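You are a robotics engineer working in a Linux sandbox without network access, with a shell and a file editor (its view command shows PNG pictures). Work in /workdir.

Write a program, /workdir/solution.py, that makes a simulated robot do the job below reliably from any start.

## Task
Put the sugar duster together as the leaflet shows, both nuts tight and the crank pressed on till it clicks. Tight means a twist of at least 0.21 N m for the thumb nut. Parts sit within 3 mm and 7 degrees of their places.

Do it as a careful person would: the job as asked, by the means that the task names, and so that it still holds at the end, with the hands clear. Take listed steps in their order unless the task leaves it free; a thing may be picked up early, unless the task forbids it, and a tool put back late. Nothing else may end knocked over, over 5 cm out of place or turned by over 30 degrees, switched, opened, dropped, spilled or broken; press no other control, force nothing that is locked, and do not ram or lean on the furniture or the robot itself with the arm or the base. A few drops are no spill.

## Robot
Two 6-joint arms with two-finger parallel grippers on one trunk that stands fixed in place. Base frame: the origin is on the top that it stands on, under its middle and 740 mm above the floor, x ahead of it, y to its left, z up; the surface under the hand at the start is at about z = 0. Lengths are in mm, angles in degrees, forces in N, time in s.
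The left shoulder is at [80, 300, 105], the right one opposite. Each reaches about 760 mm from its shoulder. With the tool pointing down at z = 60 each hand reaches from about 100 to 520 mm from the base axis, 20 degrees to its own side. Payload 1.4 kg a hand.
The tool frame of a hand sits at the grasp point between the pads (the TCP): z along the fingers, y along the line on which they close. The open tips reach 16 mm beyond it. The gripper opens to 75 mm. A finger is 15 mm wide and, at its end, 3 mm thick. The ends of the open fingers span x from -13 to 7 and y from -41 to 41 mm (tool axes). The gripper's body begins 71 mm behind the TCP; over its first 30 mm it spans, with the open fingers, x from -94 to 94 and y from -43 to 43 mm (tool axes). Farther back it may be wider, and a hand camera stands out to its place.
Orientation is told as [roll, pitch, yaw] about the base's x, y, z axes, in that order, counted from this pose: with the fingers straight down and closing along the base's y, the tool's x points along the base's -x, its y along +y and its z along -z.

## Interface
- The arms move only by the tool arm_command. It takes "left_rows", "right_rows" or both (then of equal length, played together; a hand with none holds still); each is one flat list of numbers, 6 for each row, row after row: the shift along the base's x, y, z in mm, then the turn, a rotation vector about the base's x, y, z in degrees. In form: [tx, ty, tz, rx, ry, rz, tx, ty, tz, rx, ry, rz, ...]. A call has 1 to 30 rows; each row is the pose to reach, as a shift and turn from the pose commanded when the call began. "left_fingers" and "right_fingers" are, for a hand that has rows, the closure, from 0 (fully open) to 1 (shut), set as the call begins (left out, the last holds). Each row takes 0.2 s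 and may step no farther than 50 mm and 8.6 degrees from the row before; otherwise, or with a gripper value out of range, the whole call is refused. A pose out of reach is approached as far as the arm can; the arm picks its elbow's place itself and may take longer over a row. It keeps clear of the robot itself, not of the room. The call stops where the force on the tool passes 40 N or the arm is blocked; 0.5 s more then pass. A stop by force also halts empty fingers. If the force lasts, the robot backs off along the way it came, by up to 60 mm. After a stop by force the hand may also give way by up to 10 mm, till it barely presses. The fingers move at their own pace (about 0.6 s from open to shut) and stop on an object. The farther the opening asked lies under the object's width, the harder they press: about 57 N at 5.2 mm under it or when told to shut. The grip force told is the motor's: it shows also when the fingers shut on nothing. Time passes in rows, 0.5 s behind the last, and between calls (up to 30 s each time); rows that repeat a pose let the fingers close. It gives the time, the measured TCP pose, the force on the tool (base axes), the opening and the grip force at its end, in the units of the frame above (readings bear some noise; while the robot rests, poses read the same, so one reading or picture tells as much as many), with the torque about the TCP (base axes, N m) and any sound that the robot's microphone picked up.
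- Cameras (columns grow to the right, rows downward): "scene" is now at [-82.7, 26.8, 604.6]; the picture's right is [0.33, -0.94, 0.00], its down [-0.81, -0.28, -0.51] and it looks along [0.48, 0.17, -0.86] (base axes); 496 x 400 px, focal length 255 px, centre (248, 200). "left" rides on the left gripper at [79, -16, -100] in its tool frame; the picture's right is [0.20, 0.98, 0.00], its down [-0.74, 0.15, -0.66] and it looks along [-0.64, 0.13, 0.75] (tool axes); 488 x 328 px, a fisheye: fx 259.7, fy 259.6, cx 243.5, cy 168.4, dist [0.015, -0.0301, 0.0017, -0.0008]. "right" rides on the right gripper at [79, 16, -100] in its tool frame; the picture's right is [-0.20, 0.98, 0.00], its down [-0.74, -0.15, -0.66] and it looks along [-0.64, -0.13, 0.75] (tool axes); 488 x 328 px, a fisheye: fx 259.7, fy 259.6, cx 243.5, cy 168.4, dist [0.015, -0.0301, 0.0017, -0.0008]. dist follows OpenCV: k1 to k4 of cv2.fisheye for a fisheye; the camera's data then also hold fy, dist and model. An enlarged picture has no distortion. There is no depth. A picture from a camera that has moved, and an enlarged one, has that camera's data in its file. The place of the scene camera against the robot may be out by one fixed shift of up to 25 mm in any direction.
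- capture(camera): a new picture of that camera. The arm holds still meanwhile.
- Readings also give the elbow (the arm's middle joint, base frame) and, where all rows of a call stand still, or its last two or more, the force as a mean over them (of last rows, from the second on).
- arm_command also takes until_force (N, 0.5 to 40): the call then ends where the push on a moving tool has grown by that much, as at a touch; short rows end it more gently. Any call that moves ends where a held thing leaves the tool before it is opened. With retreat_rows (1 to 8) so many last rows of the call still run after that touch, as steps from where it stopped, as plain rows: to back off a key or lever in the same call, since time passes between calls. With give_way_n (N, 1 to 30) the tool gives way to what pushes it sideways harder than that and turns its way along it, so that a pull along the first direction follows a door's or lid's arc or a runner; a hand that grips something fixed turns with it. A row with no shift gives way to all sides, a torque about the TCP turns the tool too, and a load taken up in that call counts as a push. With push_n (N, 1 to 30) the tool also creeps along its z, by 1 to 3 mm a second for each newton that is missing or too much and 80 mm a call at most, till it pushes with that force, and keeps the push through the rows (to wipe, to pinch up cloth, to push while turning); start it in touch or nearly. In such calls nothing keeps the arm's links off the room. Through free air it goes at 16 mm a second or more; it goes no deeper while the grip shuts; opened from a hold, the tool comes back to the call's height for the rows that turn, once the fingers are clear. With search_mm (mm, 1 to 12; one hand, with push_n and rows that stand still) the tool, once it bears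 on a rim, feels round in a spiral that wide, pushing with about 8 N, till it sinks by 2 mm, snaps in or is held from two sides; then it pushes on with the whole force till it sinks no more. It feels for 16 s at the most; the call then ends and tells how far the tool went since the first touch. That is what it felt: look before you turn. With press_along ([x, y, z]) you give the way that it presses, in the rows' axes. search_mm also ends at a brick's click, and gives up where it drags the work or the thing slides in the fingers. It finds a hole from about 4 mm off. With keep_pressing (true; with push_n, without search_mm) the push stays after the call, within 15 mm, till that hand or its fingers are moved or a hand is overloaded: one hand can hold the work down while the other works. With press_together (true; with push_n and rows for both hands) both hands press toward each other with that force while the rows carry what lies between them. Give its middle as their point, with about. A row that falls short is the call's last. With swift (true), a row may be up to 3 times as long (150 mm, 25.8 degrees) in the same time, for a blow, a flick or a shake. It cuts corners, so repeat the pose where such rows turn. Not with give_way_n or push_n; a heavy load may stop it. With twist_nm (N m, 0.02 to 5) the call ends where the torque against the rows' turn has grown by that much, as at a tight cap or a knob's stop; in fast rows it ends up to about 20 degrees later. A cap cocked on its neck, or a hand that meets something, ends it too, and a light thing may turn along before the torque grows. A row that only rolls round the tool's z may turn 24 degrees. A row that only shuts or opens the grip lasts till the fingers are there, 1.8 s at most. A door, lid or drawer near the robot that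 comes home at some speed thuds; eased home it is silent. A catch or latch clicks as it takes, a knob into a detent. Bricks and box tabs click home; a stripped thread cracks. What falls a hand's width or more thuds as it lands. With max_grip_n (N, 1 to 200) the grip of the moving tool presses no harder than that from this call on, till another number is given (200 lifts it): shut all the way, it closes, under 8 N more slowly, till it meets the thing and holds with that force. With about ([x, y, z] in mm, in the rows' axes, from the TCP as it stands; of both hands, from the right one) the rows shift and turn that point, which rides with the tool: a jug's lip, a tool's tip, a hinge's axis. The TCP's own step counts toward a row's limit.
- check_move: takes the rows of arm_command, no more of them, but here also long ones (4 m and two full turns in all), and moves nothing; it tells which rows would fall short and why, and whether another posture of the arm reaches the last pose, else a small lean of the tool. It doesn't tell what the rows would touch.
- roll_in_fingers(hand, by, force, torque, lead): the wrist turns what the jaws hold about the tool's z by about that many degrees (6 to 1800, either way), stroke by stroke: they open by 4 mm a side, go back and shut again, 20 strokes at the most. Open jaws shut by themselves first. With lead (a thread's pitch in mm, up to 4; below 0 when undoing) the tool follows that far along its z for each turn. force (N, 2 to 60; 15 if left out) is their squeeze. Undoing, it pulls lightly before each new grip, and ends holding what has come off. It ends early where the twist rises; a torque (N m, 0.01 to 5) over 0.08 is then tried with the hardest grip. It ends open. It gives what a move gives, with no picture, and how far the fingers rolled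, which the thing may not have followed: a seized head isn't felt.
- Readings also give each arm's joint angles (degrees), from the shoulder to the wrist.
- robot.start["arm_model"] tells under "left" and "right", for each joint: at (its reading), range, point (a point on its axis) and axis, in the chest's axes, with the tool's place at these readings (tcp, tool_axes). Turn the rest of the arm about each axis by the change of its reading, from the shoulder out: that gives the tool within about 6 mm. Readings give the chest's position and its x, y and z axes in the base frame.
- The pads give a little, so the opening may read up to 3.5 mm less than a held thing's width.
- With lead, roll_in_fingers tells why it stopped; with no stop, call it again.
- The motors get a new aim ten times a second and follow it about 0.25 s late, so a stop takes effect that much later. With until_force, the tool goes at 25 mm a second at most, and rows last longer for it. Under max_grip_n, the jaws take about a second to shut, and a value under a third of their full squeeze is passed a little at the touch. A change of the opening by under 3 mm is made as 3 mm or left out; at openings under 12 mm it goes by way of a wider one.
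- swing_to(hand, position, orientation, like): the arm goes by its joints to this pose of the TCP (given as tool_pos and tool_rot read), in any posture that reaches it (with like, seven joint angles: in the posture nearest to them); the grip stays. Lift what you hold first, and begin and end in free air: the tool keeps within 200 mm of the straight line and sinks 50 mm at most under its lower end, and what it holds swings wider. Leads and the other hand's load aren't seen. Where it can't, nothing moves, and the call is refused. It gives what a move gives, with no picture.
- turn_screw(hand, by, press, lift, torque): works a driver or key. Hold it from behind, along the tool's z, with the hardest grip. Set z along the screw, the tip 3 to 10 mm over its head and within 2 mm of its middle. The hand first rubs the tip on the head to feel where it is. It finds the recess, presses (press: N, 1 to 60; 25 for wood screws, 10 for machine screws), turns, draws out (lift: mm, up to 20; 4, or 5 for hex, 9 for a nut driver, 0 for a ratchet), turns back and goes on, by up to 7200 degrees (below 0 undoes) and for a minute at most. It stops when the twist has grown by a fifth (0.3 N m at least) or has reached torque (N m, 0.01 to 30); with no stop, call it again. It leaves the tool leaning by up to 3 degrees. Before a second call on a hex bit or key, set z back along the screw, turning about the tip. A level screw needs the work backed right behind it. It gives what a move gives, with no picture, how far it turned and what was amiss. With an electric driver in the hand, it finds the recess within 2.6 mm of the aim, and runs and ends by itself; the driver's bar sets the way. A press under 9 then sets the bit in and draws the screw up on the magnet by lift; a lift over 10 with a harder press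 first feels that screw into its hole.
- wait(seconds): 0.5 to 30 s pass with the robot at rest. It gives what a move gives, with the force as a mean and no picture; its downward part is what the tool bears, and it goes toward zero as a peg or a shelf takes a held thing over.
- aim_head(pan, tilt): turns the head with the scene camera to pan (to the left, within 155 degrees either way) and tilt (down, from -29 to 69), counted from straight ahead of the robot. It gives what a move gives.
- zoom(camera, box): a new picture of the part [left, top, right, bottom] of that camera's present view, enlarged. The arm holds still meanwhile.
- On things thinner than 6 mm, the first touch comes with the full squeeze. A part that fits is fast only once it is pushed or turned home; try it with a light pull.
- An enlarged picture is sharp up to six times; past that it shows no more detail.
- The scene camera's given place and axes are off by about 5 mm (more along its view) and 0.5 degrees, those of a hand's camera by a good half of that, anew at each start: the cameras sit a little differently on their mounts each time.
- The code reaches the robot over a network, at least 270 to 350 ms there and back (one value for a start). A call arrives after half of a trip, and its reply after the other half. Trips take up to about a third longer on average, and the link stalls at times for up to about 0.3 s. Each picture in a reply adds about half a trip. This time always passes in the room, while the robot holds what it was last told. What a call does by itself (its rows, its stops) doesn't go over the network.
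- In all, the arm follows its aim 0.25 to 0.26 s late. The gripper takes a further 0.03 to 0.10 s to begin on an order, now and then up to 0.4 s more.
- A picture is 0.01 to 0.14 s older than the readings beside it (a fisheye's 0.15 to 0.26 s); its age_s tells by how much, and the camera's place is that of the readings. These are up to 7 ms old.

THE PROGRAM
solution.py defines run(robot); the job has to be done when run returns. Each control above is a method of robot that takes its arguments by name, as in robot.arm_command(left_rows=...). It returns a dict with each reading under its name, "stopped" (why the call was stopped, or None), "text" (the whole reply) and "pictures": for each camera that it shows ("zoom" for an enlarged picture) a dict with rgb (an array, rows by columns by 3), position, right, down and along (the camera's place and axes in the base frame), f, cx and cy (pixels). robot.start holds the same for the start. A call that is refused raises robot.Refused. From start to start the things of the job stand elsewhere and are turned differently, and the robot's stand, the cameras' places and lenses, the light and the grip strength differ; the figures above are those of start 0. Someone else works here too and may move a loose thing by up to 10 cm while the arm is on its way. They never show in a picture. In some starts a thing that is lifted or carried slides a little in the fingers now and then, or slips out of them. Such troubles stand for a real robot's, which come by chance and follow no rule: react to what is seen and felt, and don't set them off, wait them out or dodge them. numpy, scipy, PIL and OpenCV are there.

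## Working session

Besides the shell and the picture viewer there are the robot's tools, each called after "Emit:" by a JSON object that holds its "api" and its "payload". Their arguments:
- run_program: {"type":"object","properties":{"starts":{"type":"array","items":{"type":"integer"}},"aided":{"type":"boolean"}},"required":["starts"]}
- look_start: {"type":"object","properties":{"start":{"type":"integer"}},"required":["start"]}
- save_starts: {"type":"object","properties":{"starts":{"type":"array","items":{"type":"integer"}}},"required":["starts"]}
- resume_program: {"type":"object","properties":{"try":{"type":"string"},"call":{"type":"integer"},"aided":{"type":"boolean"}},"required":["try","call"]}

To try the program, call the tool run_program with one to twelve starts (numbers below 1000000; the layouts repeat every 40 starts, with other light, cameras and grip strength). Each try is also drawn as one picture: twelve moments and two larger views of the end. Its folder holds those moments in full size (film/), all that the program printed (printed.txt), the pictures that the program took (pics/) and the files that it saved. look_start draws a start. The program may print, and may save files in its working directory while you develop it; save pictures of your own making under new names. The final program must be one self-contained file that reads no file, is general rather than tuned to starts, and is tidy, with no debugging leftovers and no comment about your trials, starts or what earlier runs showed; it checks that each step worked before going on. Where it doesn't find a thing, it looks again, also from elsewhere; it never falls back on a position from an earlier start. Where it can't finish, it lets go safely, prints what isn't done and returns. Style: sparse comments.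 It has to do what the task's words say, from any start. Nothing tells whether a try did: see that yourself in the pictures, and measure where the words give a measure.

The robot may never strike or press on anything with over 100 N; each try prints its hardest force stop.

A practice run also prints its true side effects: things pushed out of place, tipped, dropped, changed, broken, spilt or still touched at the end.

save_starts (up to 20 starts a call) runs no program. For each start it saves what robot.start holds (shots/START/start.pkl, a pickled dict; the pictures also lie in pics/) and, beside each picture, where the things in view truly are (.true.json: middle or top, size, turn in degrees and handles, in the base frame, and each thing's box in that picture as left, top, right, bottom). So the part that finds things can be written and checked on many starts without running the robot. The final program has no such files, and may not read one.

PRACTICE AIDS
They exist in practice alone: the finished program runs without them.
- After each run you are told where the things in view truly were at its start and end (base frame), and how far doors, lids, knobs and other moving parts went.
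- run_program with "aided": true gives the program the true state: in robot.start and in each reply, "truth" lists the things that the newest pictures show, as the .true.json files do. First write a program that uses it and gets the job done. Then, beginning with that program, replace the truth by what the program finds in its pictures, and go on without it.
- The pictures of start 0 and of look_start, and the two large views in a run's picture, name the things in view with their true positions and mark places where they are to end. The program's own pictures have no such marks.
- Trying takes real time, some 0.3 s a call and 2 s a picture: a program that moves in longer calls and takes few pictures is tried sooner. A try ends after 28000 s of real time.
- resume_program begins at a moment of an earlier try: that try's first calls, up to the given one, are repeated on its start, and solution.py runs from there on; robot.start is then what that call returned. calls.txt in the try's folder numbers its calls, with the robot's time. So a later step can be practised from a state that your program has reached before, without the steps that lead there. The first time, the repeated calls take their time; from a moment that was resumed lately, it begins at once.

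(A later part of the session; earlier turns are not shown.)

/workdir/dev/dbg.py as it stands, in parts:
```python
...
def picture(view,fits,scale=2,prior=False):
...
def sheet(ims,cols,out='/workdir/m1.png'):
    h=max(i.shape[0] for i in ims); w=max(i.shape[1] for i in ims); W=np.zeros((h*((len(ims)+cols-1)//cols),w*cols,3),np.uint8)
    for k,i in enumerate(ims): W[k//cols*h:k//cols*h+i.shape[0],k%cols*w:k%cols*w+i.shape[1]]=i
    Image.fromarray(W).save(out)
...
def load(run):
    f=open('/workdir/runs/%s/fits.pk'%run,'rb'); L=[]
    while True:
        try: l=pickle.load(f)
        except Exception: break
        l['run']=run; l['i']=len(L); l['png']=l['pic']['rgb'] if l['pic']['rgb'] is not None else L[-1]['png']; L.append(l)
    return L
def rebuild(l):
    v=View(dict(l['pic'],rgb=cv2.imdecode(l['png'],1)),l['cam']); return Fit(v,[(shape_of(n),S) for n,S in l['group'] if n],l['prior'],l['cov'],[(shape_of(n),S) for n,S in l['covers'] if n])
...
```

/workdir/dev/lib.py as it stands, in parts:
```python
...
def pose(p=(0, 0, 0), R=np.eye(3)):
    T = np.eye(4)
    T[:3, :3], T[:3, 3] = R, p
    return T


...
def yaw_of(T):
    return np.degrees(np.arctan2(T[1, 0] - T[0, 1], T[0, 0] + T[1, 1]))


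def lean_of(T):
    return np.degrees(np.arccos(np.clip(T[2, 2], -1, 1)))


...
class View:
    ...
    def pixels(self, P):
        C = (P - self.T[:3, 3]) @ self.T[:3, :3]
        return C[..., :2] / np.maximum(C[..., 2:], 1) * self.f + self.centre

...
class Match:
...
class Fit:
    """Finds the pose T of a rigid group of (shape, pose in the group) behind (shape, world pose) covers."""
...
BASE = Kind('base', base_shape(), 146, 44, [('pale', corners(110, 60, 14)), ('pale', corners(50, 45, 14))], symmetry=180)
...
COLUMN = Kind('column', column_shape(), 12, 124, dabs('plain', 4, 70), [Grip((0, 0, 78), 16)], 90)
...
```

```bash
cd /workdir && cat dev/drv.py dev/e8.py dev/off.py dev/dbg.py dev/ed.py dev/lg.sh build.sh; ls runs | tail -15; ls runs/034* | head -30
```

```text
import pickle,time,traceback
np.set_printoptions(precision=2,suppress=True,linewidth=170)
LF=open('log.txt','w')
def log(*a): print(*a,file=LF,flush=True)
LOG=[]; T0=time.time(); FF=open('fits.pk','wb'); LASTV=[None]; NOW=[0]
_best=Fit.best
def _b(self,*a,**k):
    m=_best(self,*a,**k)
    if TAG[0]:
        f=self; v=f.view; kinds={id(k.shape):n for n,k in globals().items() if isinstance(k,Kind)}; kinds.update({id(s):'F%d'%k for k,s in FINGERS.items()})
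        new=LOG[-1:]!=[id(v.rgb)] or LASTV[0] is not v; LOG[:]=[id(v.rgb)]; LASTV[0]=v
        pickle.dump(dict(tag=TAG[0],t=NOW[0],pic=dict(rgb=cv2.imencode('.png',v.rgb)[1] if new else None,f=v.f,cx=v.centre[0]+.5,cy=v.centre[1]+.5),cam=v.T,group=[(kinds.get(id(s)),S) for s,S in f.group],covers=[(kinds.get(id(s)),S) for s,S in f.covers],prior=f.prior,cov=f.cov,T=m.T,share=m.share,count=m.count),FF); FF.flush()
    return m
Fit.best=_b; TAG=['']
NAMES={'bearing ring':RING,'catch pan':PAN,'wire grid':GRID,'square column':COLUMN,'hopper bridge':BRIDGE,'thumb nut':NUT,'spout collar':COLLAR,'hopper tube':TUBE,'sieve cup':CUP,'stirring paddle':PADDLE,'hopper lid':LID,'shaft bush':BUSH,'crank handle':CRANK,'duster base':BASE}
def true_thing(t):
    k=NAMES[t['name']]; T=upright(*t['centre'][:2],t['foot_top_z'][0],t['yaw'])
    return Thing(k,T@pose((-21,0,0)) if k is CRANK else T)
SENDS=[]; _send=Arm.send
def _s(self,aims,*a,**k):
    q0=self.q; a0=self.aim
    try: _send(self,aims,*a,**k)
    finally:
        odd=[l for l in self.reply['text'].split('\n') if not l.startswith(('left_','right_','time_s','chest','head pan','stops so far')) and 'joints allow' not in l]
        if odd: log('   TEXT',' | '.join(odd)[:200])
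        NOW[0]=self.reply['time_s']
        SENDS.append(dict(hand=self.hand,q0=q0,a0=a0,aims=np.array(aims),q=self.q,sag=self.sag.copy(),tag=TAG[0],F=self.force,M=self.torque,t=self.reply['time_s'],opening=self.opening))
Arm.send=_s
def compare(job):
    out=[]
    for t in job.robot.start.get('truth',[]):
        if t['name'] in NAMES:
            k=true_thing(t); c=[x for x in job.loose+job.built if x.kind is k.kind]
            if c: out.append('%s %s'%(k.kind.name,min([(x.T-k.T)[:3,3] for x in c],key=norm).round()))
    log('vs truth','; '.join(out))
def dump():
    pickle.dump(SENDS,open('sends.pkl','wb'))
def dump_views(job): pickle.dump([(dict(rgb=v.rgb,f=v.f,cx=v.centre[0]+.5,cy=v.centre[1]+.5),v.T) for v in job.views],open('views.pkl','wb'))
import os,io,glob
KINDS={n:k for n,k in list(globals().items()) if isinstance(k,Kind)}
ROBOT=[None]
def _plain(o,memo):
    if id(o) in memo: return ('ref',memo[id(o)])
    if isinstance(o,Kind): return ('K',[n for n,k in KINDS.items() if k is o][0])
    if o is ROBOT[0]: return ('R',)
    if isinstance(o,View): return ('v',None)
    if isinstance(o,(Arm,Thing,Load,Calibration,Grip,Plan,Bench)):
        memo[id(o)]=len(memo); i=memo[id(o)]
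        return ('o',type(o).__name__,i,{k:_plain(v,memo) for k,v in o.__dict__.items() if k not in('views',)})
    if isinstance(o,(list,tuple)): return ('l',type(o).__name__,[_plain(v,memo) for v in o])
    if isinstance(o,dict) and 'pictures' not in o and 'rgb' not in o: return ('d',[(_plain(k,memo),_plain(v,memo)) for k,v in o.items()])
    if isinstance(o,dict): return ('v',{k:v for k,v in o.items() if k not in('pictures','rgb','truth')})
    return ('v',o)
def _rich(p,memo):
    t=p[0]
    if t=='ref': return memo[p[1]]
    if t=='K': return KINDS[p[1]]
    if t=='R': return ROBOT[0]
    if t=='v': return p[1]
    if t=='l': return (list if p[1]=='list' else tuple)(_rich(v,memo) for v in p[2])
    if t=='d': return {_rich(k,memo):_rich(v,memo) for k,v in p[1]}
    o=memo[p[2]]=object.__new__(globals()[p[1]])
    for k,v in p[3].items(): setattr(o,k,_rich(v,memo))
    return o
def now(job): return max(a.reply['time_s'] for a in job.arms)
def checkpoint(job,tag):
    ROBOT[0]=job.robot; r=job.robot.wait(seconds=.5)
    for a in job.arms: a.note(r)
    pickle.dump(_plain(job,{}),open('ck_%.1f.pkl'%r['time_s'],'wb')); log('CHECKPOINT',tag,r['time_s'])
def restore(robot):
    ROBOT[0]=robot; t=robot.start['time_s']
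    if t<1: return None
    src=open('/workdir/dev/resume.txt').read().strip()
    f=min(glob.glob('/workdir/runs/%s/ck_*.pkl'%src),key=lambda f:abs(float(f.split('ck_')[1][:-4])-t))
    log('RESTORED',f,t); job=_rich(pickle.load(open(f,'rb')),{}); job.views=[]
    for a in job.arms: a.note(robot.start); a.adrift=getattr(a,'adrift',True)
    return job
_log=log; SEEN={}
def log(*a):
    _log(*a)
    if a[0]=='DONE': dump(); checkpoint(JOB[0],a[1])
    if a[0]=='DONE' and a[1]==open('/workdir/dev/stop.txt').read().strip(): raise KeyError('stop')
    if a[0] in ('TROUBLE',): dump(); print(*a)
JOB=[None]; _fit=Job.fit
def _f(self,step): TAG[0]=step.kind.name; _fit(self,step)
Job.fit=_f
class Spy:
    def __init__(s,r): s.r=r
    def __getattr__(s,n): return getattr(s.r,n)
    def zoom(s,**k):
        out=s.r.zoom(**k); job=JOB[0]
        for t in out.get('truth',[]):
            c=np.array(t['centre'] if 'centre' in t else [0,0,0]); old=SEEN.setdefault(t['name'],[])
            held=job.load and NAMES.get(t['name']) is job.load.thing.kind
            if not held and all(norm(c-o)>3 for o in old):
                if old: _log('   TRUTH',t['name'],c,t.get('yaw'),{k:v for k,v in t.items() if k in('tilt','lean','up','lies')})
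                old.append(c)
        return out
def run(robot):
    robot=Spy(robot); job=JOB[0]=restore(robot)
    try:
        if not job:
            job=JOB[0]=Job(robot); job.survey(); compare(job); checkpoint(job,'survey')
        job.done=len(job.built)-1; job.clicked=getattr(job,'clicked',False); job.assemble(); print('all done')
    except Exception as e: print(TAG[0],repr(e)); log(traceback.format_exc())
    dump(); print('cpu %.0f'%time.process_time(),'mem',__import__('resource').getrusage(0).ru_maxrss//1024)
import sys,os,glob,pickle,time
os.makedirs('/tmp/off',exist_ok=True); os.chdir('/tmp/off')
exec(compile(open('/workdir/dev/lib.py').read(),'lib','exec')); exec(compile(open('/workdir/dev/drv.py').read(),'drv','exec'))
def log(*a): print(*a)
def state(run,k=0):
    fs=sorted(glob.glob('/workdir/runs/%s/ck_*.pkl'%run),key=lambda f:float(f.split('ck_')[1][:-4]))
    job=_rich(pickle.load(open(fs[k],'rb')),{}); job.views=[]; return job
def tilt_of(G): return np.degrees(np.arcsin(np.clip(-G[2,0],-1,1)))
def told(p): return p and '%s t%.0f o%.0f c%.1f'%(p.arm.hand[0],tilt_of(p.tool),p.opening,p.cost)
def why(job,thing,Ts,arm,opening,heights):
    kind=thing.kind; others=[t for t in job.things() if t is not thing]; grip=kind.grips[0]; out=[]
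    for tilt in sorted(TILTS):
        best=(-99,'far')
        for T in Ts:
          for az in grip.azimuths:
            G=grip.tool(az,tilt); qs=[arm.joints(raised(T@G,h)) for h in heights]
            if min(arm.leeway(q) for q in qs)>3:
                g=clearances([np.vstack([balls(arm,q,opening) for q in qs]+[balls(arm,qs[0],grip.width)])],others)[0]
                best=max(best,(g.min(),(['table']+[t.kind.name for t in others])[g.argmin()]))
        if best[1]!='far': out.append('%d:%.1f %s'%(tilt,*best))
    print(kind.name,arm.hand,'; '.join(out))
import json
from PIL import Image
def pic(path):
    d=json.load(open(path.replace('.png','.json'))); d['rgb']=np.array(Image.open(path).convert('RGB')); return d
def head(job,path):
    p=pic(path); return View(p,pose(job.head_shift+p['position'],axes(p['right'],p['down'],p['along'])))
def scatter(panels,out='/workdir/m1.png',cols=3,S=360):
    ims=[]
    for x,y,c,label in panels:
        im=np.full((S,S,3),255,np.uint8); x,y=np.array(x,float),np.array(y,float); c=np.zeros(len(x)) if c is None else (np.array(c,float)-min(c))/(np.ptp(c)+1e-9)
        for a,b,k in zip(x,y,c): cv2.circle(im,(int(20+(S-30)*(a-x.min())/np.ptp(x)),int(S-25-(S-45)*(b-y.min())/np.ptp(y))),2,(int(255*k),0,int(255*(1-k))),-1)
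        cv2.putText(im,'%s x %.1f..%.1f y %.1f..%.1f'%(label,x.min(),x.max(),y.min(),y.max()),(2,12),0,.36,(0,0,0),1); cv2.rectangle(im,(0,0),(S-1,S-1),(0,0,0)); ims.append(im)
    while len(ims)%cols: ims.append(ims[0]*0)
    Image.fromarray(np.vstack([np.hstack(ims[i:i+cols]) for i in range(0,len(ims),cols)])).save(out)
import numpy as np, cv2
from PIL import Image
import lib
from lib import *
LAST=[]
_best=lib.Fit.best
def best(self,*a,**k):
    m=_best(self,*a,**k); LAST.append((self,m)); return m
lib.Fit.best=best
def picture(view,fits,scale=2,prior=False):
    im=cv2.resize((255*(view.rgb/255.)**.7).astype(np.uint8),None,fx=scale,fy=scale,interpolation=cv2.INTER_CUBIC)
    for f,m in fits:
        P,D=f.visible(m.T,5)
        if len(P)==0: continue
        u,n=view.across(apply(m.T,P),D@m.T[:3,:3].T); off,_=view.edges_near(u,n,2)
        for p,e in zip(u,np.abs(off).min(1)):
            cv2.circle(im,tuple(np.round(((p+.5)*scale-.5)*16).astype(int)),12,(0,255,0) if e<1 else (255,0,255),-1,cv2.LINE_AA,4)
    return im
def sheet(ims,cols,out='/workdir/m1.png'):
    h=max(i.shape[0] for i in ims); w=max(i.shape[1] for i in ims); W=np.zeros((h*((len(ims)+cols-1)//cols),w*cols,3),np.uint8)
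    for k,i in enumerate(ims): W[k//cols*h:k//cols*h+i.shape[0],k%cols*w:k%cols*w+i.shape[1]]=i
    Image.fromarray(W).save(out)
import pickle
np.set_printoptions(precision=2,suppress=True,linewidth=170)
def shape_of(n): return FINGERS[int(n[1:])] if n[0]=='F' and n[1] in '-1' else getattr(lib,n).shape
def load(run):
    f=open('/workdir/runs/%s/fits.pk'%run,'rb'); L=[]
    while True:
        try: l=pickle.load(f)
        except Exception: break
        l['run']=run; l['i']=len(L); l['png']=l['pic']['rgb'] if l['pic']['rgb'] is not None else L[-1]['png']; L.append(l)
    return L
def rebuild(l):
    v=View(dict(l['pic'],rgb=cv2.imdecode(l['png'],1)),l['cam']); return Fit(v,[(shape_of(n),S) for n,S in l['group'] if n],l['prior'],l['cov'],[(shape_of(n),S) for n,S in l['covers'] if n])
def show(L,cols=4,scale=1,refit=False):
    ims=[];last=None
    for l in L:
        f=rebuild(l); m=f.best() if refit else Match(l['T'],l['share'],l['count']); txt='%s %.2f/%d'%(l['group'][0][0],m.share,m.count)
        if last is not None and last is l['png']: fits.append((f,m)); ims.pop(); label+=' '+txt
        else: fits=[(f,m)]; label='%d %.0fs '%(l['i'],l['t'])+txt
        im=picture(f.view,fits,scale); cv2.putText(im,label,(3,14),0,.45,(0,0,0),3); cv2.putText(im,label,(3,14),0,.45,(255,255,0),1); ims.append(im); last=l['png']
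    sheet(ims,cols)
def sub(f,a,b,n=1):
    f='/workdir/src/'+f if '/' not in f else f
    s=open(f).read(); assert s.count(a)>=1,(f,a); open(f,'w').write(s.replace(a,b) if n==0 else s.replace(a,b,n))
def between(f,a,b,new):
    f='/workdir/src/'+f if '/' not in f else f
    s=open(f).read(); i=s.index(a); j=s.index(b,i+1) if b else len(s); open(f,'w').write(s[:i]+new+s[j:])
#!/bin/bash
# lg.sh RUN [from-pattern] : short log
f=/workdir/runs/$1/log.txt
grep -v "nudge\|  spot\|  tray\|  load\|^found\|  assembly\|TEXT stops so far: [0-9]*, the hardest at [0-9]* N$\|^CHECK" $f | cut -c1-${W:-150} | awk -v p="${2:-.}" '$0~p{on=1} on'
#!/bin/bash
# usage: build.sh [dev files to append]
cd /workdir; cat src/[a-z]_*.py > dev/lib.py; cat dev/lib.py "$@" > solution.py; python3 -m py_compile solution.py
032_start4
032_start8
033_start0
034_start0
034_start10
034_start11
034_start12
034_start13
034_start14
034_start15
034_start3
034_start5
034_start6
034_start7
034_start9
runs/034_start0:
calls.txt
ck_1206.3.pkl
ck_1271.0.pkl
ck_1320.5.pkl
ck_1373.9.pkl
ck_1418.4.pkl
ck_1475.8.pkl
ck_1561.5.pkl
ck_1620.7.pkl
ck_176.9.pkl
ck_221.8.pkl
ck_272.9.pkl
ck_324.8.pkl
ck_372.3.pkl
ck_428.6.pkl
ck_509.2.pkl
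ck_846.9.pkl
film
film.png
fits.pk
log.txt
pics
printed.txt
sends.pkl
solution.py

runs/034_start10:
calls.txt
ck_1127.6.pkl
```

```bash
cd /workdir && ls runs/034_start7/pics | head -20; ls runs/034_start7/pics | wc -l; ls shots | tr '\n' ' '; ls shots/7 shots/7/pics; cat shots/7/pics/*scene.true.json | python3 -c "
import json,sys
d=json.load(sys.stdin)
for t in (d if isinstance(d,list) else d.get('things',d)): print(t)
" | cut -c1-260
```

```text
000_left.json
000_left.png
000_right.json
000_right.png
000_scene.json
000_scene.png
006_zoom.json
006_zoom.png
008_zoom.json
008_zoom.png
011_zoom.json
011_zoom.png
013_zoom.json
013_zoom.png
015_zoom.json
015_zoom.png
018_zoom.json
018_zoom.png
020_zoom.json
020_zoom.png
342
0 1 10 11 12 13 14 15 16 17 18 19 2 3 4 5 6 7 8 9 shots/7:
pics
start.pkl

shots/7/pics:
000_left.json
000_left.png
000_left.true.json
000_right.json
000_right.png
000_right.true.json
000_scene.json
000_scene.png
000_scene.true.json
{'name': 'duster base', 'centre': [390.0, 173.0, 22.0], 'size': [250.0, 150.0, 44.0], 'yaw': 178.0, 'tilt': 0, 'foot_top_z': [0.0, 44.0], 'box': [218, 141, 289, 213]}
{'name': 'bearing ring', 'centre': [300.0, 391.0, 9.0], 'size': [32.0, 30.0, 9.0], 'yaw': 132.0, 'tilt': 0, 'foot_top_z': [4.0, 13.0], 'box': [176, 171, 187, 181]}
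{'name': 'catch pan', 'centre': [283.0, 529.0, 16.0], 'size': [132.0, 129.0, 24.0], 'yaw': -86.0, 'tilt': 0, 'foot_top_z': [4.0, 28.0], 'box': [117, 151, 141, 184]}
{'name': 'wire grid', 'centre': [439.0, 539.0, 17.0], 'size': [114.0, 114.0, 26.0], 'yaw': -86.0, 'tilt': 0, 'foot_top_z': [4.0, 30.0]}
{'name': 'hopper bridge', 'centre': [488.0, -110.0, 17.0], 'size': [224.0, 62.0, 10.0], 'yaw': -90.0, 'tilt': 0, 'foot_top_z': [12.0, 22.0], 'box': [315, 160, 389, 186]}
{'name': 'square column', 'centre': [492.0, 437.0, 66.0], 'size': [16.0, 16.0, 124.0], 'yaw': -86.0, 'tilt': 0, 'foot_top_z': [4.0, 128.0], 'box': [187, 104, 198, 132]}
{'name': 'spout collar', 'centre': [236.0, -52.0, 19.0], 'size': [56.0, 56.0, 30.0], 'yaw': -3.0, 'tilt': 0, 'foot_top_z': [4.0, 34.0], 'box': [307, 223, 330, 245]}
{'name': 'hopper tube', 'centre': [114.0, -92.0, 26.0], 'size': [48.0, 47.0, 52.0], 'yaw': 178.0, 'tilt': 0, 'foot_top_z': [0.0, 52.0], 'box': [313, 271, 340, 298]}
{'name': 'sieve cup', 'centre': [132.0, -176.0, 28.0], 'size': [54.0, 53.0, 55.0], 'yaw': -23.0, 'tilt': 0, 'foot_top_z': [0.0, 55.0], 'box': [351, 274, 382, 301]}
{'name': 'stirring paddle', 'centre': [335.0, -25.0, 49.0], 'size': [34.0, 30.0, 89.0], 'yaw': -90.0, 'tilt': 0, 'foot_top_z': [4.0, 93.0], 'box': [308, 187, 323, 210]}
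{'name': 'hopper lid', 'centre': [335.0, -110.0, 12.0], 'size': [54.0, 54.0, 16.0], 'yaw': -90.0, 'tilt': 0, 'foot_top_z': [4.0, 20.0], 'box': [334, 203, 355, 221]}
{'name': 'shaft bush', 'centre': [295.0, 14.0, 14.0], 'size': [24.0, 23.0, 20.0], 'yaw': -83.0, 'tilt': 0, 'foot_top_z': [4.0, 24.0], 'box': [294, 205, 303, 215]}
{'name': 'thumb nut', 'centre': [361.0, 353.0, 11.0], 'size': [28.0, 27.0, 14.0], 'yaw': -63.0, 'tilt': 0, 'foot_top_z': [4.0, 18.0], 'box': [195, 160, 205, 169]}
{'name': 'thumb nut', 'centre': [402.0, 441.0, 11.0], 'size': [28.0, 27.0, 14.0], 'yaw': -70.0, 'tilt': 0, 'foot_top_z': [4.0, 18.0], 'box': [178, 145, 187, 153]}
{'name': 'crank handle', 'centre': [395.0, -108.0, 19.0], 'size': [64.0, 22.0, 30.0], 'yaw': 72.0, 'tilt': 0, 'foot_top_z': [4.0, 34.0], 'box': [335, 186, 357, 204]}
{'name': 'pan tray', 'centre': [364.0, 474.0, 12.0], 'size': [290.0, 320.0, 24.0], 'yaw': -86.0, 'tilt': 0, 'foot_top_z': [0.0, 24.0], 'box': [103, 124, 224, 204]}
```

```bash
cd /workdir && for s in 7 15 12; do echo == $s; cat runs/034_start$s/printed.txt | cut -c1-200 | head -20; done
```

```text
== 7
TROUBLE the column does not go in 550.5
TROUBLE the column does not go in 765.0
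TROUBLE the column does not go in 988.3
TROUBLE the column does not go in 1207.8
TROUBLE the column does not go in 1446.9
TROUBLE the column does not go in 1677.1
column Trouble('the column does not go in')
cpu 129 mem 351
== 15
TROUBLE the column does not go in 505.8
TROUBLE the column does not go in 699.5
TROUBLE the column does not go in 905.7
TROUBLE the column does not go in 1108.0
TROUBLE the column does not go in 1304.8
TROUBLE the column does not go in 1506.9
column Trouble('the column does not go in')
cpu 123 mem 283
== 12
TROUBLE the column does not go in 485.2
TROUBLE the crank is not where it was seen 2408.9
TROUBLE the crank is not where it was seen 2456.1
all done
cpu 143 mem 283
```

View /workdir/runs/034_start7/film.png

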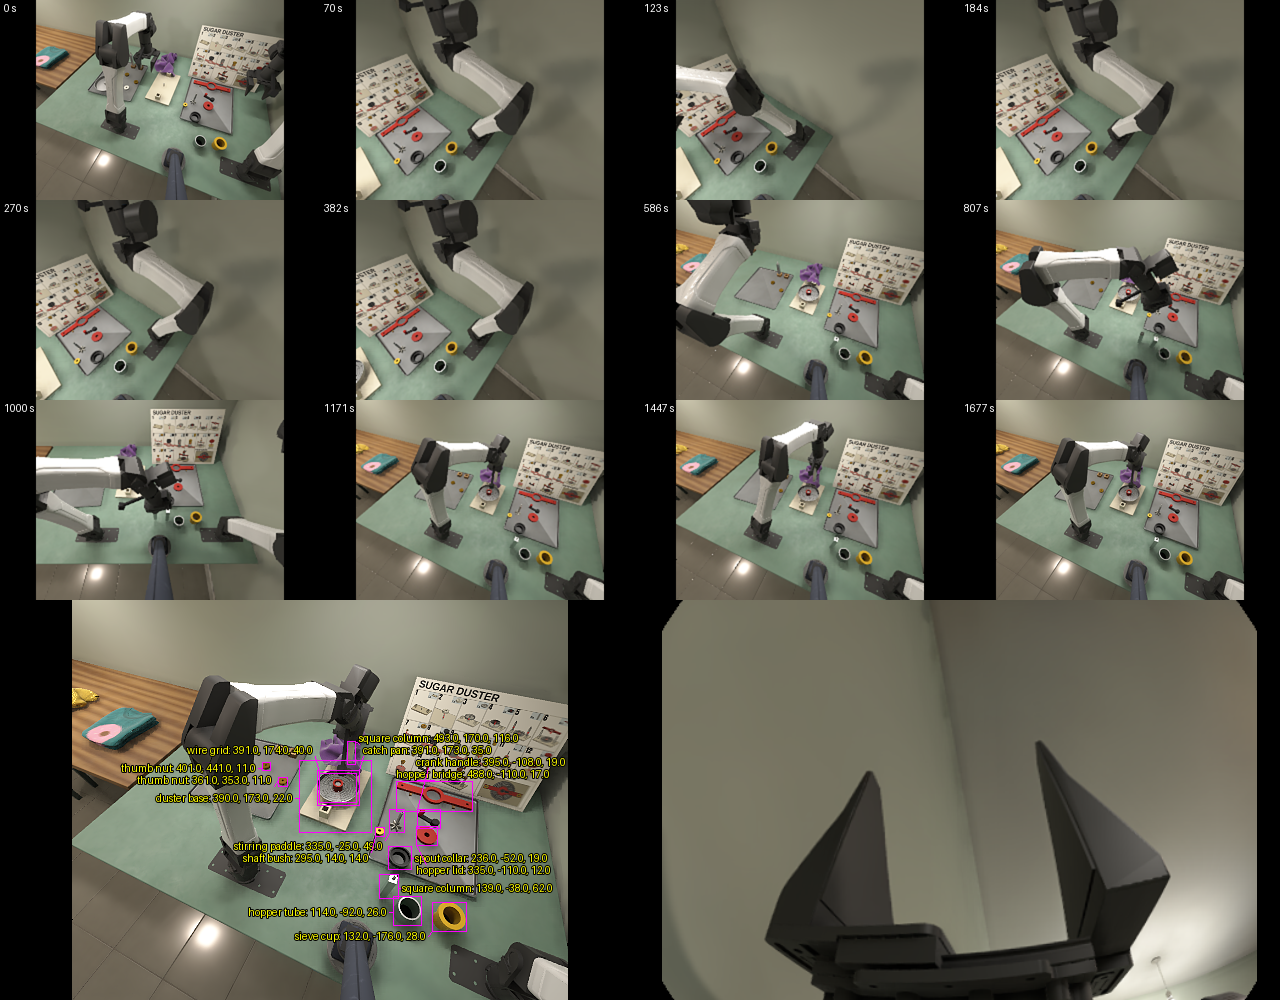

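```bash
cd /workdir && cat > /tmp/n1.py <<'EOF'
import sys; sys.path.insert(0,'/workdir/dev')
from dbg import *
ims=[]
for r in ('034_start7','034_start15','034_start12'):
    L=[l for l in load(r) if l['tag']=='column' and l['group'][0][0]=='BASE']
    R=[l for l in load(r) if l['tag']=='bearing ring' and l['group'][0][0]=='BASE']
    for l in (R[0],L[0],L[min(3,len(L)-1)]):
        ims.append(cv2.imdecode(l['png'],1))
sheet(ims,3)
EOF
python3 /tmp/n1.py; for s in $(seq 0 19); do python3 - <<EOF
import json
d=json.load(open('/workdir/shots/$s/pics/000_scene.true.json'))
d=d if isinstance(d,list) else d.get('things',d)
print($s,[(t['name'],t['centre'],t.get('size'),t.get('yaw')) for t in d if 'base' in t['name'] or 'napk' in t['name'] or 'cloth' in t['name']])
EOF
done
```

```text
0 [('duster base', [325.0, 182.0, 22.0], [250.0, 150.0, 44.0], -82.0)]
1 [('duster base', [346.0, 91.0, 22.0], [250.0, 150.0, 44.0], -98.0)]
2 [('duster base', [321.0, 183.0, 22.0], [250.0, 150.0, 44.0], -102.0)]
3 [('duster base', [353.0, 97.0, 22.0], [250.0, 150.0, 44.0], -89.0)]
4 [('duster base', [373.0, -40.0, 22.0], [250.0, 150.0, 44.0], 175.0)]
5 [('duster base', [374.0, -134.0, 22.0], [250.0, 150.0, 44.0], -51.0), ('napkin', [553.0, 94.0, 21.0], None, None)]
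6 [('duster base', [376.0, -213.0, 22.0], [250.0, 150.0, 44.0], -108.0)]
7 [('duster base', [390.0, 173.0, 22.0], [250.0, 150.0, 44.0], 178.0)]
8 [('duster base', [344.0, 93.0, 22.0], [250.0, 150.0, 44.0], -92.0)]
9 [('duster base', [369.0, 190.0, 22.0], [250.0, 150.0, 44.0], 21.0)]
10 [('duster base', [380.0, 93.0, 22.0], [250.0, 150.0, 44.0], -139.0)]
11 [('duster base', [326.0, 188.0, 22.0], [250.0, 150.0, 44.0], -77.0)]
12 [('duster base', [395.0, -209.0, 22.0], [250.0, 150.0, 44.0], 156.0)]
13 [('duster base', [286.0, 144.0, 22.0], [250.0, 150.0, 44.0], -93.0)]
14 [('duster base', [299.0, 74.0, 22.0], [250.0, 150.0, 44.0], -87.0)]
15 [('duster base', [346.0, -217.0, 22.0], [250.0, 150.0, 44.0], 176.0)]
16 [('duster base', [354.0, 178.0, 22.0], [250.0, 150.0, 44.0], -98.0)]
17 [('duster base', [362.0, -180.0, 22.0], [250.0, 150.0, 44.0], -174.0)]
18 [('duster base', [373.0, 187.0, 22.0], [250.0, 150.0, 44.0], -148.0)]
19 [('duster base', [349.0, 85.0, 22.0], [250.0, 150.0, 44.0], -86.0)]
```

View /workdir/m1.png

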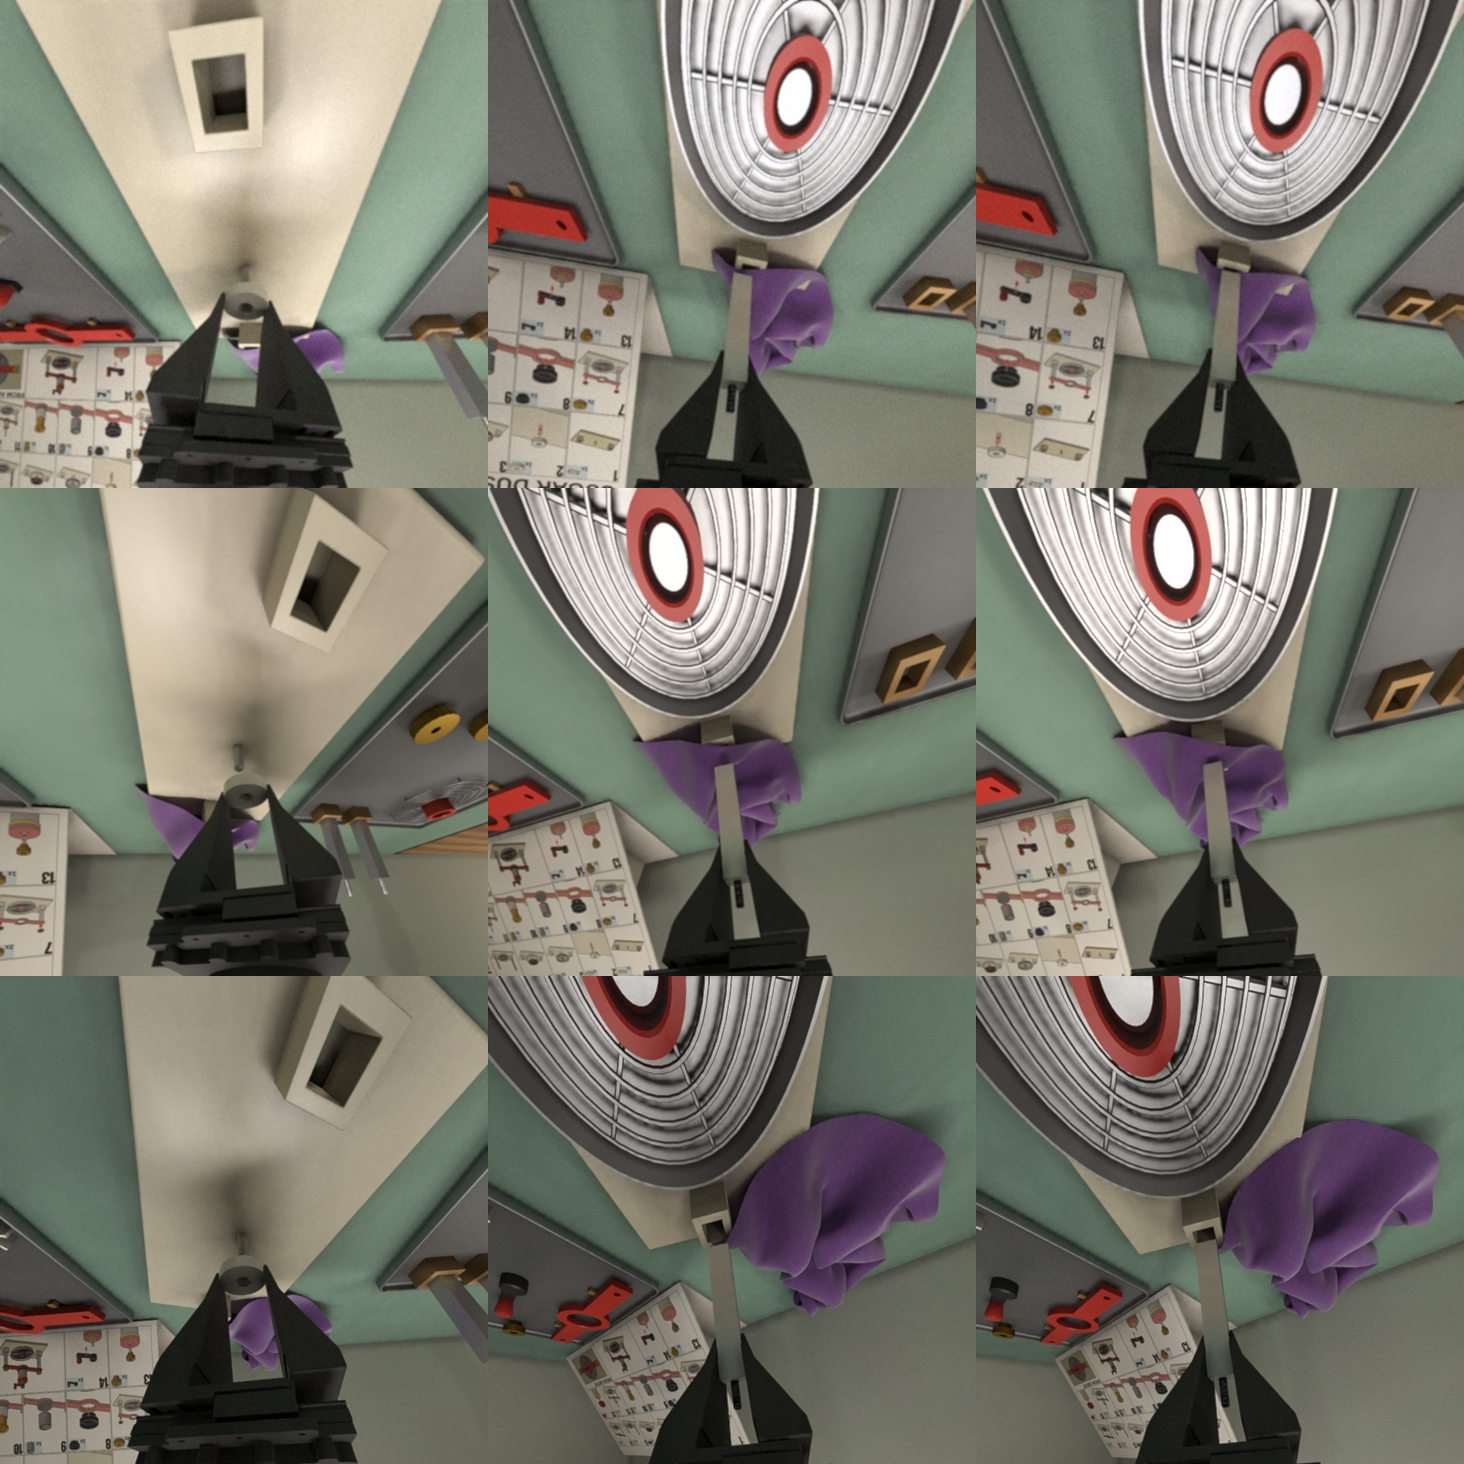

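```bash
cd /workdir && for s in 7 15 12; do echo == $s; grep -n "over gate\|sink to\|TROUBLE\|DONE" runs/034_start$s/log.txt | awk '/DONE wire/{on=1} on' | head -22 | cut -c1-140; done
```

```text
== 7
117:DONE wire grid
136:  over gate [-0.14  0.07 -1.89  0.11 -0.43 -0.65]
138:  sink to 26.5 at 31.87 [ -6.86   2.85 -31.87   0.47   2.05  -0.16] [ 6.4 -1.5  4.7]
139:  sink to 26.5 at 31.74 [ -6.61   2.05 -31.74   0.44   2.17  -0.05] [ 4.9 -1.5  4.2]
140:  sink to 26.5 at 30.82 [ -1.4   -0.03 -30.82   0.07   0.49  -0.43] [-3.5  1.   2. ]
141:  sink to 26.5 at 30.58 [ -2.71  -0.36 -30.58   0.12   0.61  -0.53] [-1.2 -0.2  2.5]
148:  over gate [ 0.28 -0.23 -5.45  0.1  -0.61 -0.59]
150:  sink to 26.5 at 32.17 [ -5.33   2.44 -32.17   0.49   1.68  -0.1 ] [ 7.9 -2.   5.3]
151:  sink to 26.5 at 32.20 [ -7.43   2.34 -32.2    0.48   2.31  -0.04] [ 4.6 -1.3  3.7]
152:  sink to 26.5 at 31.67 [ -1.01  -0.52 -31.67   0.18   0.32  -0.43] [-4.5  0.9 -2.2]
153:  sink to 26.5 at 31.15 [ -0.59   0.42 -31.15   0.07   0.21  -0.38] [-4.2  1.5  0.8]
159:  over gate [ 0.19  0.01 -5.36 -0.06 -0.7  -1.29]
161:  sink to 26.5 at 32.05 [ -4.47   2.67 -32.05   0.51   1.38   0.53] [ 7.1 -2.4  6. ]
162:  sink to 26.5 at 31.37 [ -4.46   3.07 -31.37   0.56   1.6    0.47] [ 7.1 -2.8  5.8]
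163:  sink to 26.5 at 30.67 [ -1.13  -0.7  -30.67   0.     0.14  -0.25] [-5.9  2.4 -1.8]
164:  sink to 26.5 at 30.63 [ -1.11  -0.12 -30.63  -0.02   0.15  -0.37] [-7.2  2.7 -2.1]
170:  over gate [-0.19 -0.16 -1.49 -0.22 -0.57  0.36]
172:  sink to 26.5 at 30.73 [ -4.33   3.19 -30.73   0.54   1.34   0.29] [ 7.6 -2.2  6.1]
173:  sink to 26.5 at 29.85 [ -1.89   0.42 -29.85   0.11   0.66   0.17] [-6.9  2.4 -0.4]
174:  sink to 26.5 at 30.08 [ -0.81   1.24 -30.08   0.39   0.29  -0.16] [-7.6  2.1  0.2]
175:  sink to 26.5 at 30.44 [ -0.2    0.15 -30.44   0.17   0.12  -0.56] [-3.7  0.8  1.9]
184:  over gate [ 0.06  0.8  -2.81  0.16 -0.37 -0.75]
== 15
107:DONE wire grid
124:  over gate [ 0.32 -0.09 -2.39  0.38  0.09 -0.42]
126:  sink to 26.5 at 30.54 [-10.65  -1.81 -30.54  -0.24   2.34  -0.22] [0.6 0.  5.6]
127:  sink to 26.5 at 29.93 [ -8.16  -0.81 -29.93   0.05   1.79  -0.19] [-4.7  0.   0.1]
128:  sink to 26.5 at 30.04 [ -4.54  -1.2  -30.04  -0.07   1.12   0.1 ] [-2.3 -0.5  0.7]
129:  sink to 26.5 at 30.05 [ -4.14  -1.08 -30.05  -0.06   1.03   0.12] [-0.6  0.6  3.6]
135:  over gate [-0.19  0.02 -1.76  0.56 -1.57 -0.1 ]
137:  sink to 26.5 at 31.42 [ -6.36   0.04 -31.42  -0.31   1.82   0.24] [6.7 2.7 3.9]
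138:  sink to 26.5 at 30.68 [ -5.7   -0.34 -30.68  -0.12   1.33   0.17] [-5.1 -0.7  0.9]
139:  sink to 26.5 at 30.83 [ -3.3   -1.11 -30.83  -0.16   0.82   0.34] [-3.2 -0.6  1.3]
140:  sink to 26.5 at 30.85 [ -2.84  -0.68 -30.85  -0.15   0.69   0.2 ] [-4.2 -1.1  0.8]
145:  over gate [ 0.4  -0.15 -5.48 -0.03 -0.84  0.44]
147:  sink to 26.5 at 31.16 [ -7.65  -0.75 -31.16  -0.55   1.71   0.06] [6.  1.3 4.6]
148:  sink to 26.5 at 30.35 [ -6.11  -0.86 -30.35  -0.26   1.22  -0.04] [-5.  -1.1  1.6]
149:  sink to 26.5 at 30.80 [ -5.25   1.03 -30.8    0.     0.95   0.48] [-2.5 -0.6  2.2]
150:  sink to 26.5 at 30.94 [ -4.22  -0.36 -30.94  -0.17   0.73   0.58] [-4.3 -1.2  0.4]
156:  over gate [ 0.57 -0.15 -1.47 -0.23 -0.45  0.62]
158:  sink to 26.5 at 31.56 [ -9.55  -2.89 -31.56  -0.76   2.41   0.01] [4.3 1.5 4.8]
159:  sink to 26.5 at 30.67 [ -7.76  -1.75 -30.67  -0.47   1.59   0.09] [-5.  -0.7  0.9]
160:  sink to 26.5 at 31.03 [ -6.08  -0.84 -31.03  -0.24   1.18   0.45] [-3.4 -1.1  2.9]
161:  sink to 26.5 at 31.27 [ -5.2   -0.7  -31.27  -0.26   0.95   0.56] [-5.5 -1.5  0.7]
167:  over gate [-0.67 -0.15 -1.32  0.27 -1.05 -0.48]
== 12
110:DONE wire grid
131:  over gate [-0.11 -0.13 -3.93  0.44  0.32  0.39]
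133:  sink to 26.5 at 31.33 [-12.61   0.03 -31.33   0.13   2.64   0.25] [2.7 0.2 5.5]
134:  sink to 26.5 at 30.97 [ -5.03  -0.64 -30.97   0.32   1.24  -0.03] [-5.7 -1.7  0.1]
135:  sink to 26.5 at 31.06 [ -2.11  -0.73 -31.06   0.17   0.75   0.38] [-2.3 -0.5  1.7]
136:  sink to 26.5 at 31.04 [ -1.58  -1.1  -31.04   0.05   0.67   0.61] [-1.9  0.7  2.9]
141:  over gate [-0.45  0.16 -4.98  0.7  -0.44  0.19]
143:  sink to 26.5 at 31.39 [ -3.01   0.96 -31.39   0.3    0.99  -0.11] [5.3 2.4 4.8]
144:  sink to 26.5 at 30.54 [ -2.18  -0.26 -30.54   0.38   0.82  -0.2 ] [-4.4 -1.1  1.6]
145:  sink to 26.5 at 30.65 [ -2.42   0.24 -30.65   0.42   0.74   0.16] [-6.7 -1.5  0.4]
146:  sink to 26.5 at 30.64 [ -2.4    0.08 -30.64   0.41   0.68   0.34] [-4.8 -2.6  1.7]
153:  over gate [ 0.11 -0.   -2.13  0.73 -0.85  0.7 ]
155:  sink to 26.5 at 31.52 [ -4.32   0.86 -31.52   0.25   1.25   0.36] [4.9 1.9 4.7]
156:  sink to 26.5 at 31.00 [ -6.14   0.77 -31.     0.33   1.55   0.11] [0.7 0.5 6.3]
157:  sink to 26.5 at 31.03 [ -3.42   0.48 -31.03   0.34   0.81   0.48] [-5.5 -1.   1.6]
158:  sink to 26.5 at 30.91 [ -3.22   0.97 -30.91   0.38   0.76   0.81] [-1.8 -0.8  1.4]
167:  over gate [ 0.18  0.46 -3.    0.93 -0.09 -0.12]
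169:  sink to 26.5 at 30.95 [ -2.71   1.3  -30.95   0.4    1.23   0.28] [5.1 2.4 4.7]
170:  sink to 26.5 at 29.98 [ -1.94   0.97 -29.98   0.48   0.86   0.22] [-4.7 -1.2  2.4]
171:  sink to 26.5 at 30.18 [ -2.38   0.33 -30.18   0.38   0.89   0.35] [-4.9 -1.7  1.7]
172:  sink to 26.5 at 30.20 [ -2.87   0.53 -30.2    0.37   0.9    0.57] [-3.9 -0.9  1.8]
179:  over gate [ 0.08 -0.15 -4.05  0.51 -0.33  0.91]
```

```bash
cd /workdir && cat > /tmp/n2.py <<'EOF'
import sys; sys.path.insert(0,'/workdir/dev')
from dbg import *
L=[l for l in load('034_start12') if l['tag']=='column']
for l in L: print(l['i'],'%.0f'%l['t'],l['group'][0][0],'%.2f/%d'%(l['share'],l['count']),l['T'][:3,3],'%.1f'%yaw_of(l['T']),'lean %.2f'%lean_of(l['T']),'f %.0f'%l['pic']['f']) if l['group'][0][0] in('BASE','COLUMN') else 0
EOF
python3 /tmp/n2.py | head -60; grep -n "^column\|PLACED\|DONE\|TROUBLE" runs/034_start12/log.txt | sed -n 6,16p
```

```text
31 328 COLUMN 0.85/192 [472.78  -6.28   4.99] -0.7 lean 0.22 f 440
32 328 COLUMN 0.88/181 [473.14  48.77   5.77] -1.0 lean 0.26 f 440
34 331 COLUMN 0.87/234 [472.43  -6.47   6.07] -0.9 lean 0.39 f 492
35 344 COLUMN 0.81/216 [470.34  -6.65  38.39] -0.7 lean 0.24 f 441
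36 348 BASE 0.78/570 [ 402.82 -213.9     0.49] 155.9 lean 0.05 f 188
37 348 COLUMN 0.83/198 [ 494.39 -252.41   63.09] -23.9 lean 0.39 f 409
38 351 COLUMN 0.81/206 [ 492.03 -252.92   55.85] -23.8 lean 0.15 f 428
39 372 BASE 0.81/615 [ 402.56 -213.61    0.33] 155.9 lean 0.11 f 190
40 372 COLUMN 0.82/206 [ 491.48 -252.09   55.62] -24.2 lean 0.35 f 430
41 392 BASE 0.79/605 [ 402.7  -213.71    0.22] 155.9 lean 0.10 f 189
42 392 COLUMN 0.83/204 [ 492.8  -251.33   57.05] -24.1 lean 0.53 f 425
43 416 BASE 0.79/620 [ 402.65 -213.96    0.63] 155.8 lean 0.09 f 190
44 416 COLUMN 0.82/211 [ 491.01 -252.76   55.02] -24.3 lean 0.33 f 432
45 441 BASE 0.78/636 [ 402.68 -213.7     0.53] 155.9 lean 0.12 f 189
46 441 COLUMN 0.81/211 [ 490.74 -251.33   53.15] -24.2 lean 0.53 f 436
47 464 BASE 0.79/617 [ 402.81 -213.45    0.63] 156.0 lean 0.09 f 188
48 464 COLUMN 0.82/211 [ 491.65 -253.72   53.08] -24.2 lean 0.44 f 432
49 498 COLUMN 0.86/220 [127.17 101.25  23.86] 90.2 lean 0.10 f 452
50 509 COLUMN 0.91/243 [130.61 102.36   2.96] 89.9 lean 0.19 f 465
51 518 BASE 0.85/1053 [ 400.29 -209.96   -0.26] 156.5 lean 0.01 f 645
52 518 BASE 0.84/1055 [ 399.92 -209.82    0.15] 156.5 lean 0.03 f 645
53 531 COLUMN 0.84/194 [473.33  48.92   6.13] -0.7 lean 0.36 f 429
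55 534 COLUMN 0.81/224 [475.49  46.6    7.31] -1.2 lean 0.50 f 450
56 546 COLUMN 0.83/211 [473.25  43.97  40.53] -1.1 lean 0.87 f 412
57 550 BASE 0.75/479 [ 403.53 -213.9     0.42] 156.0 lean 0.05 f 188
58 550 COLUMN 0.81/187 [ 493.77 -255.44   63.72] -24.2 lean 0.40 f 368
59 553 COLUMN 0.79/200 [ 491.86 -253.59   56.05] -24.1 lean 0.23 f 386
60 572 BASE 0.72/537 [ 403.96 -214.03    1.  ] 155.8 lean 0.07 f 188
61 572 COLUMN 0.82/203 [ 492.04 -254.32   54.13] -24.3 lean 0.28 f 392
62 592 BASE 0.72/522 [ 403.63 -213.75    0.54] 155.8 lean 0.07 f 188
63 592 COLUMN 0.81/200 [ 492.53 -256.14   53.53] -24.4 lean 0.37 f 388
64 620 BASE 0.73/513 [ 403.01 -212.21    0.45] 156.1 lean 0.07 f 188
65 620 COLUMN 0.80/200 [ 492.42 -253.11   55.86] -24.1 lean 0.24 f 384
66 641 BASE 0.73/506 [ 403.01 -212.46    0.7 ] 156.2 lean 0.07 f 189
67 641 COLUMN 0.82/194 [ 493.57 -253.47   58.12] -24.0 lean 0.46 f 378
68 661 BASE 0.67/357 [ 402.45 -212.82   -0.04] 156.2 lean 0.02 f 189
69 661 COLUMN 0.88/208 [ 491.42 -251.68   15.49] -23.7 lean 0.20 f 499
70 670 COLUMN 0.88/190 [127.66 101.05   2.65] 90.0 lean 0.30 f 413
71 672 COLUMN 0.93/294 [129.81 100.85   2.47] 89.9 lean 0.38 f 597
72 686 COLUMN 0.92/226 [132.89  96.69  29.56] 89.6 lean 0.51 f 485
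73 691 BASE 0.74/1589 [ 400.55 -209.62    1.44] 156.1 lean 0.10 f 325
74 691 COLUMN 0.84/226 [ 314.64 -174.6    61.75] 66.1 lean 0.37 f 487
75 694 COLUMN 0.82/228 [ 313.06 -171.3    57.37] 66.0 lean 0.35 f 490
76 715 BASE 0.72/1639 [ 400.29 -208.31    1.04] 156.3 lean 0.07 f 323
77 715 COLUMN 0.83/228 [ 310.46 -169.23   15.02] 66.0 lean 0.14 f 605
110:DONE wire grid
115:column right cost 4.4 tilt 35 34 328.1
197:TROUBLE the column does not go in 485.2
206:column right cost 5.7 tilt 43 34 530.9
274:  PLACED [   0.91   -0.3     1.49    0.01   -0.31 -179.9 ]
275:DONE column
278:column right cost 2.1 tilt 22 34 669.5
303:  PLACED [ -0.03   0.38  -0.13  -0.18  -0.05 -90.27]
304:DONE column
338:  PLACED [  -0.66    0.62   -0.52   -0.73   -0.4  -179.92]
339:DONE bridge
```

```bash
cd /workdir && cat > /tmp/n3.py <<'EOF'
import sys; sys.path.insert(0,'/workdir/dev')
from dbg import *
ims=[]
def crop(L,ib,ic,S=4,half=55):
    b,c=L[ib],L[ic]; f=rebuild(c); v=f.view
    fb=Fit(v,[(BASE.shape,pose())],b['T'],b['cov'],[(COLUMN.shape,c['T'])])
    im=picture(v,[(f,Match(c['T'])),(fb,Match(b['T']))],S)
    u=(v.pixels(c['T'][None,:3,3])[0]*S).astype(int); u[1]-=20*S
    im=cv2.copyMakeBorder(im,400,400,400,400,0); u+=400
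    return im[u[1]-half*S:u[1]+half*S,u[0]-half*S:u[0]+half*S]
L=load('034_start12')
for ib,ic in((39,40),(41,42),(66,67)): ims.append(crop(L,ib,ic))
for r in('034_start7','034_start15'):
    L=load(r); idx=[l['i'] for l in L if l['tag']=='column' and l['group'][0][0]=='BASE' and L[l['i']+1]['group'][0][0]=='COLUMN']
    for i in idx[1:4]: ims.append(crop(L,i,i+1))
sheet(ims,3)
EOF
python3 /tmp/n3.py
```

```text
(no output)
```

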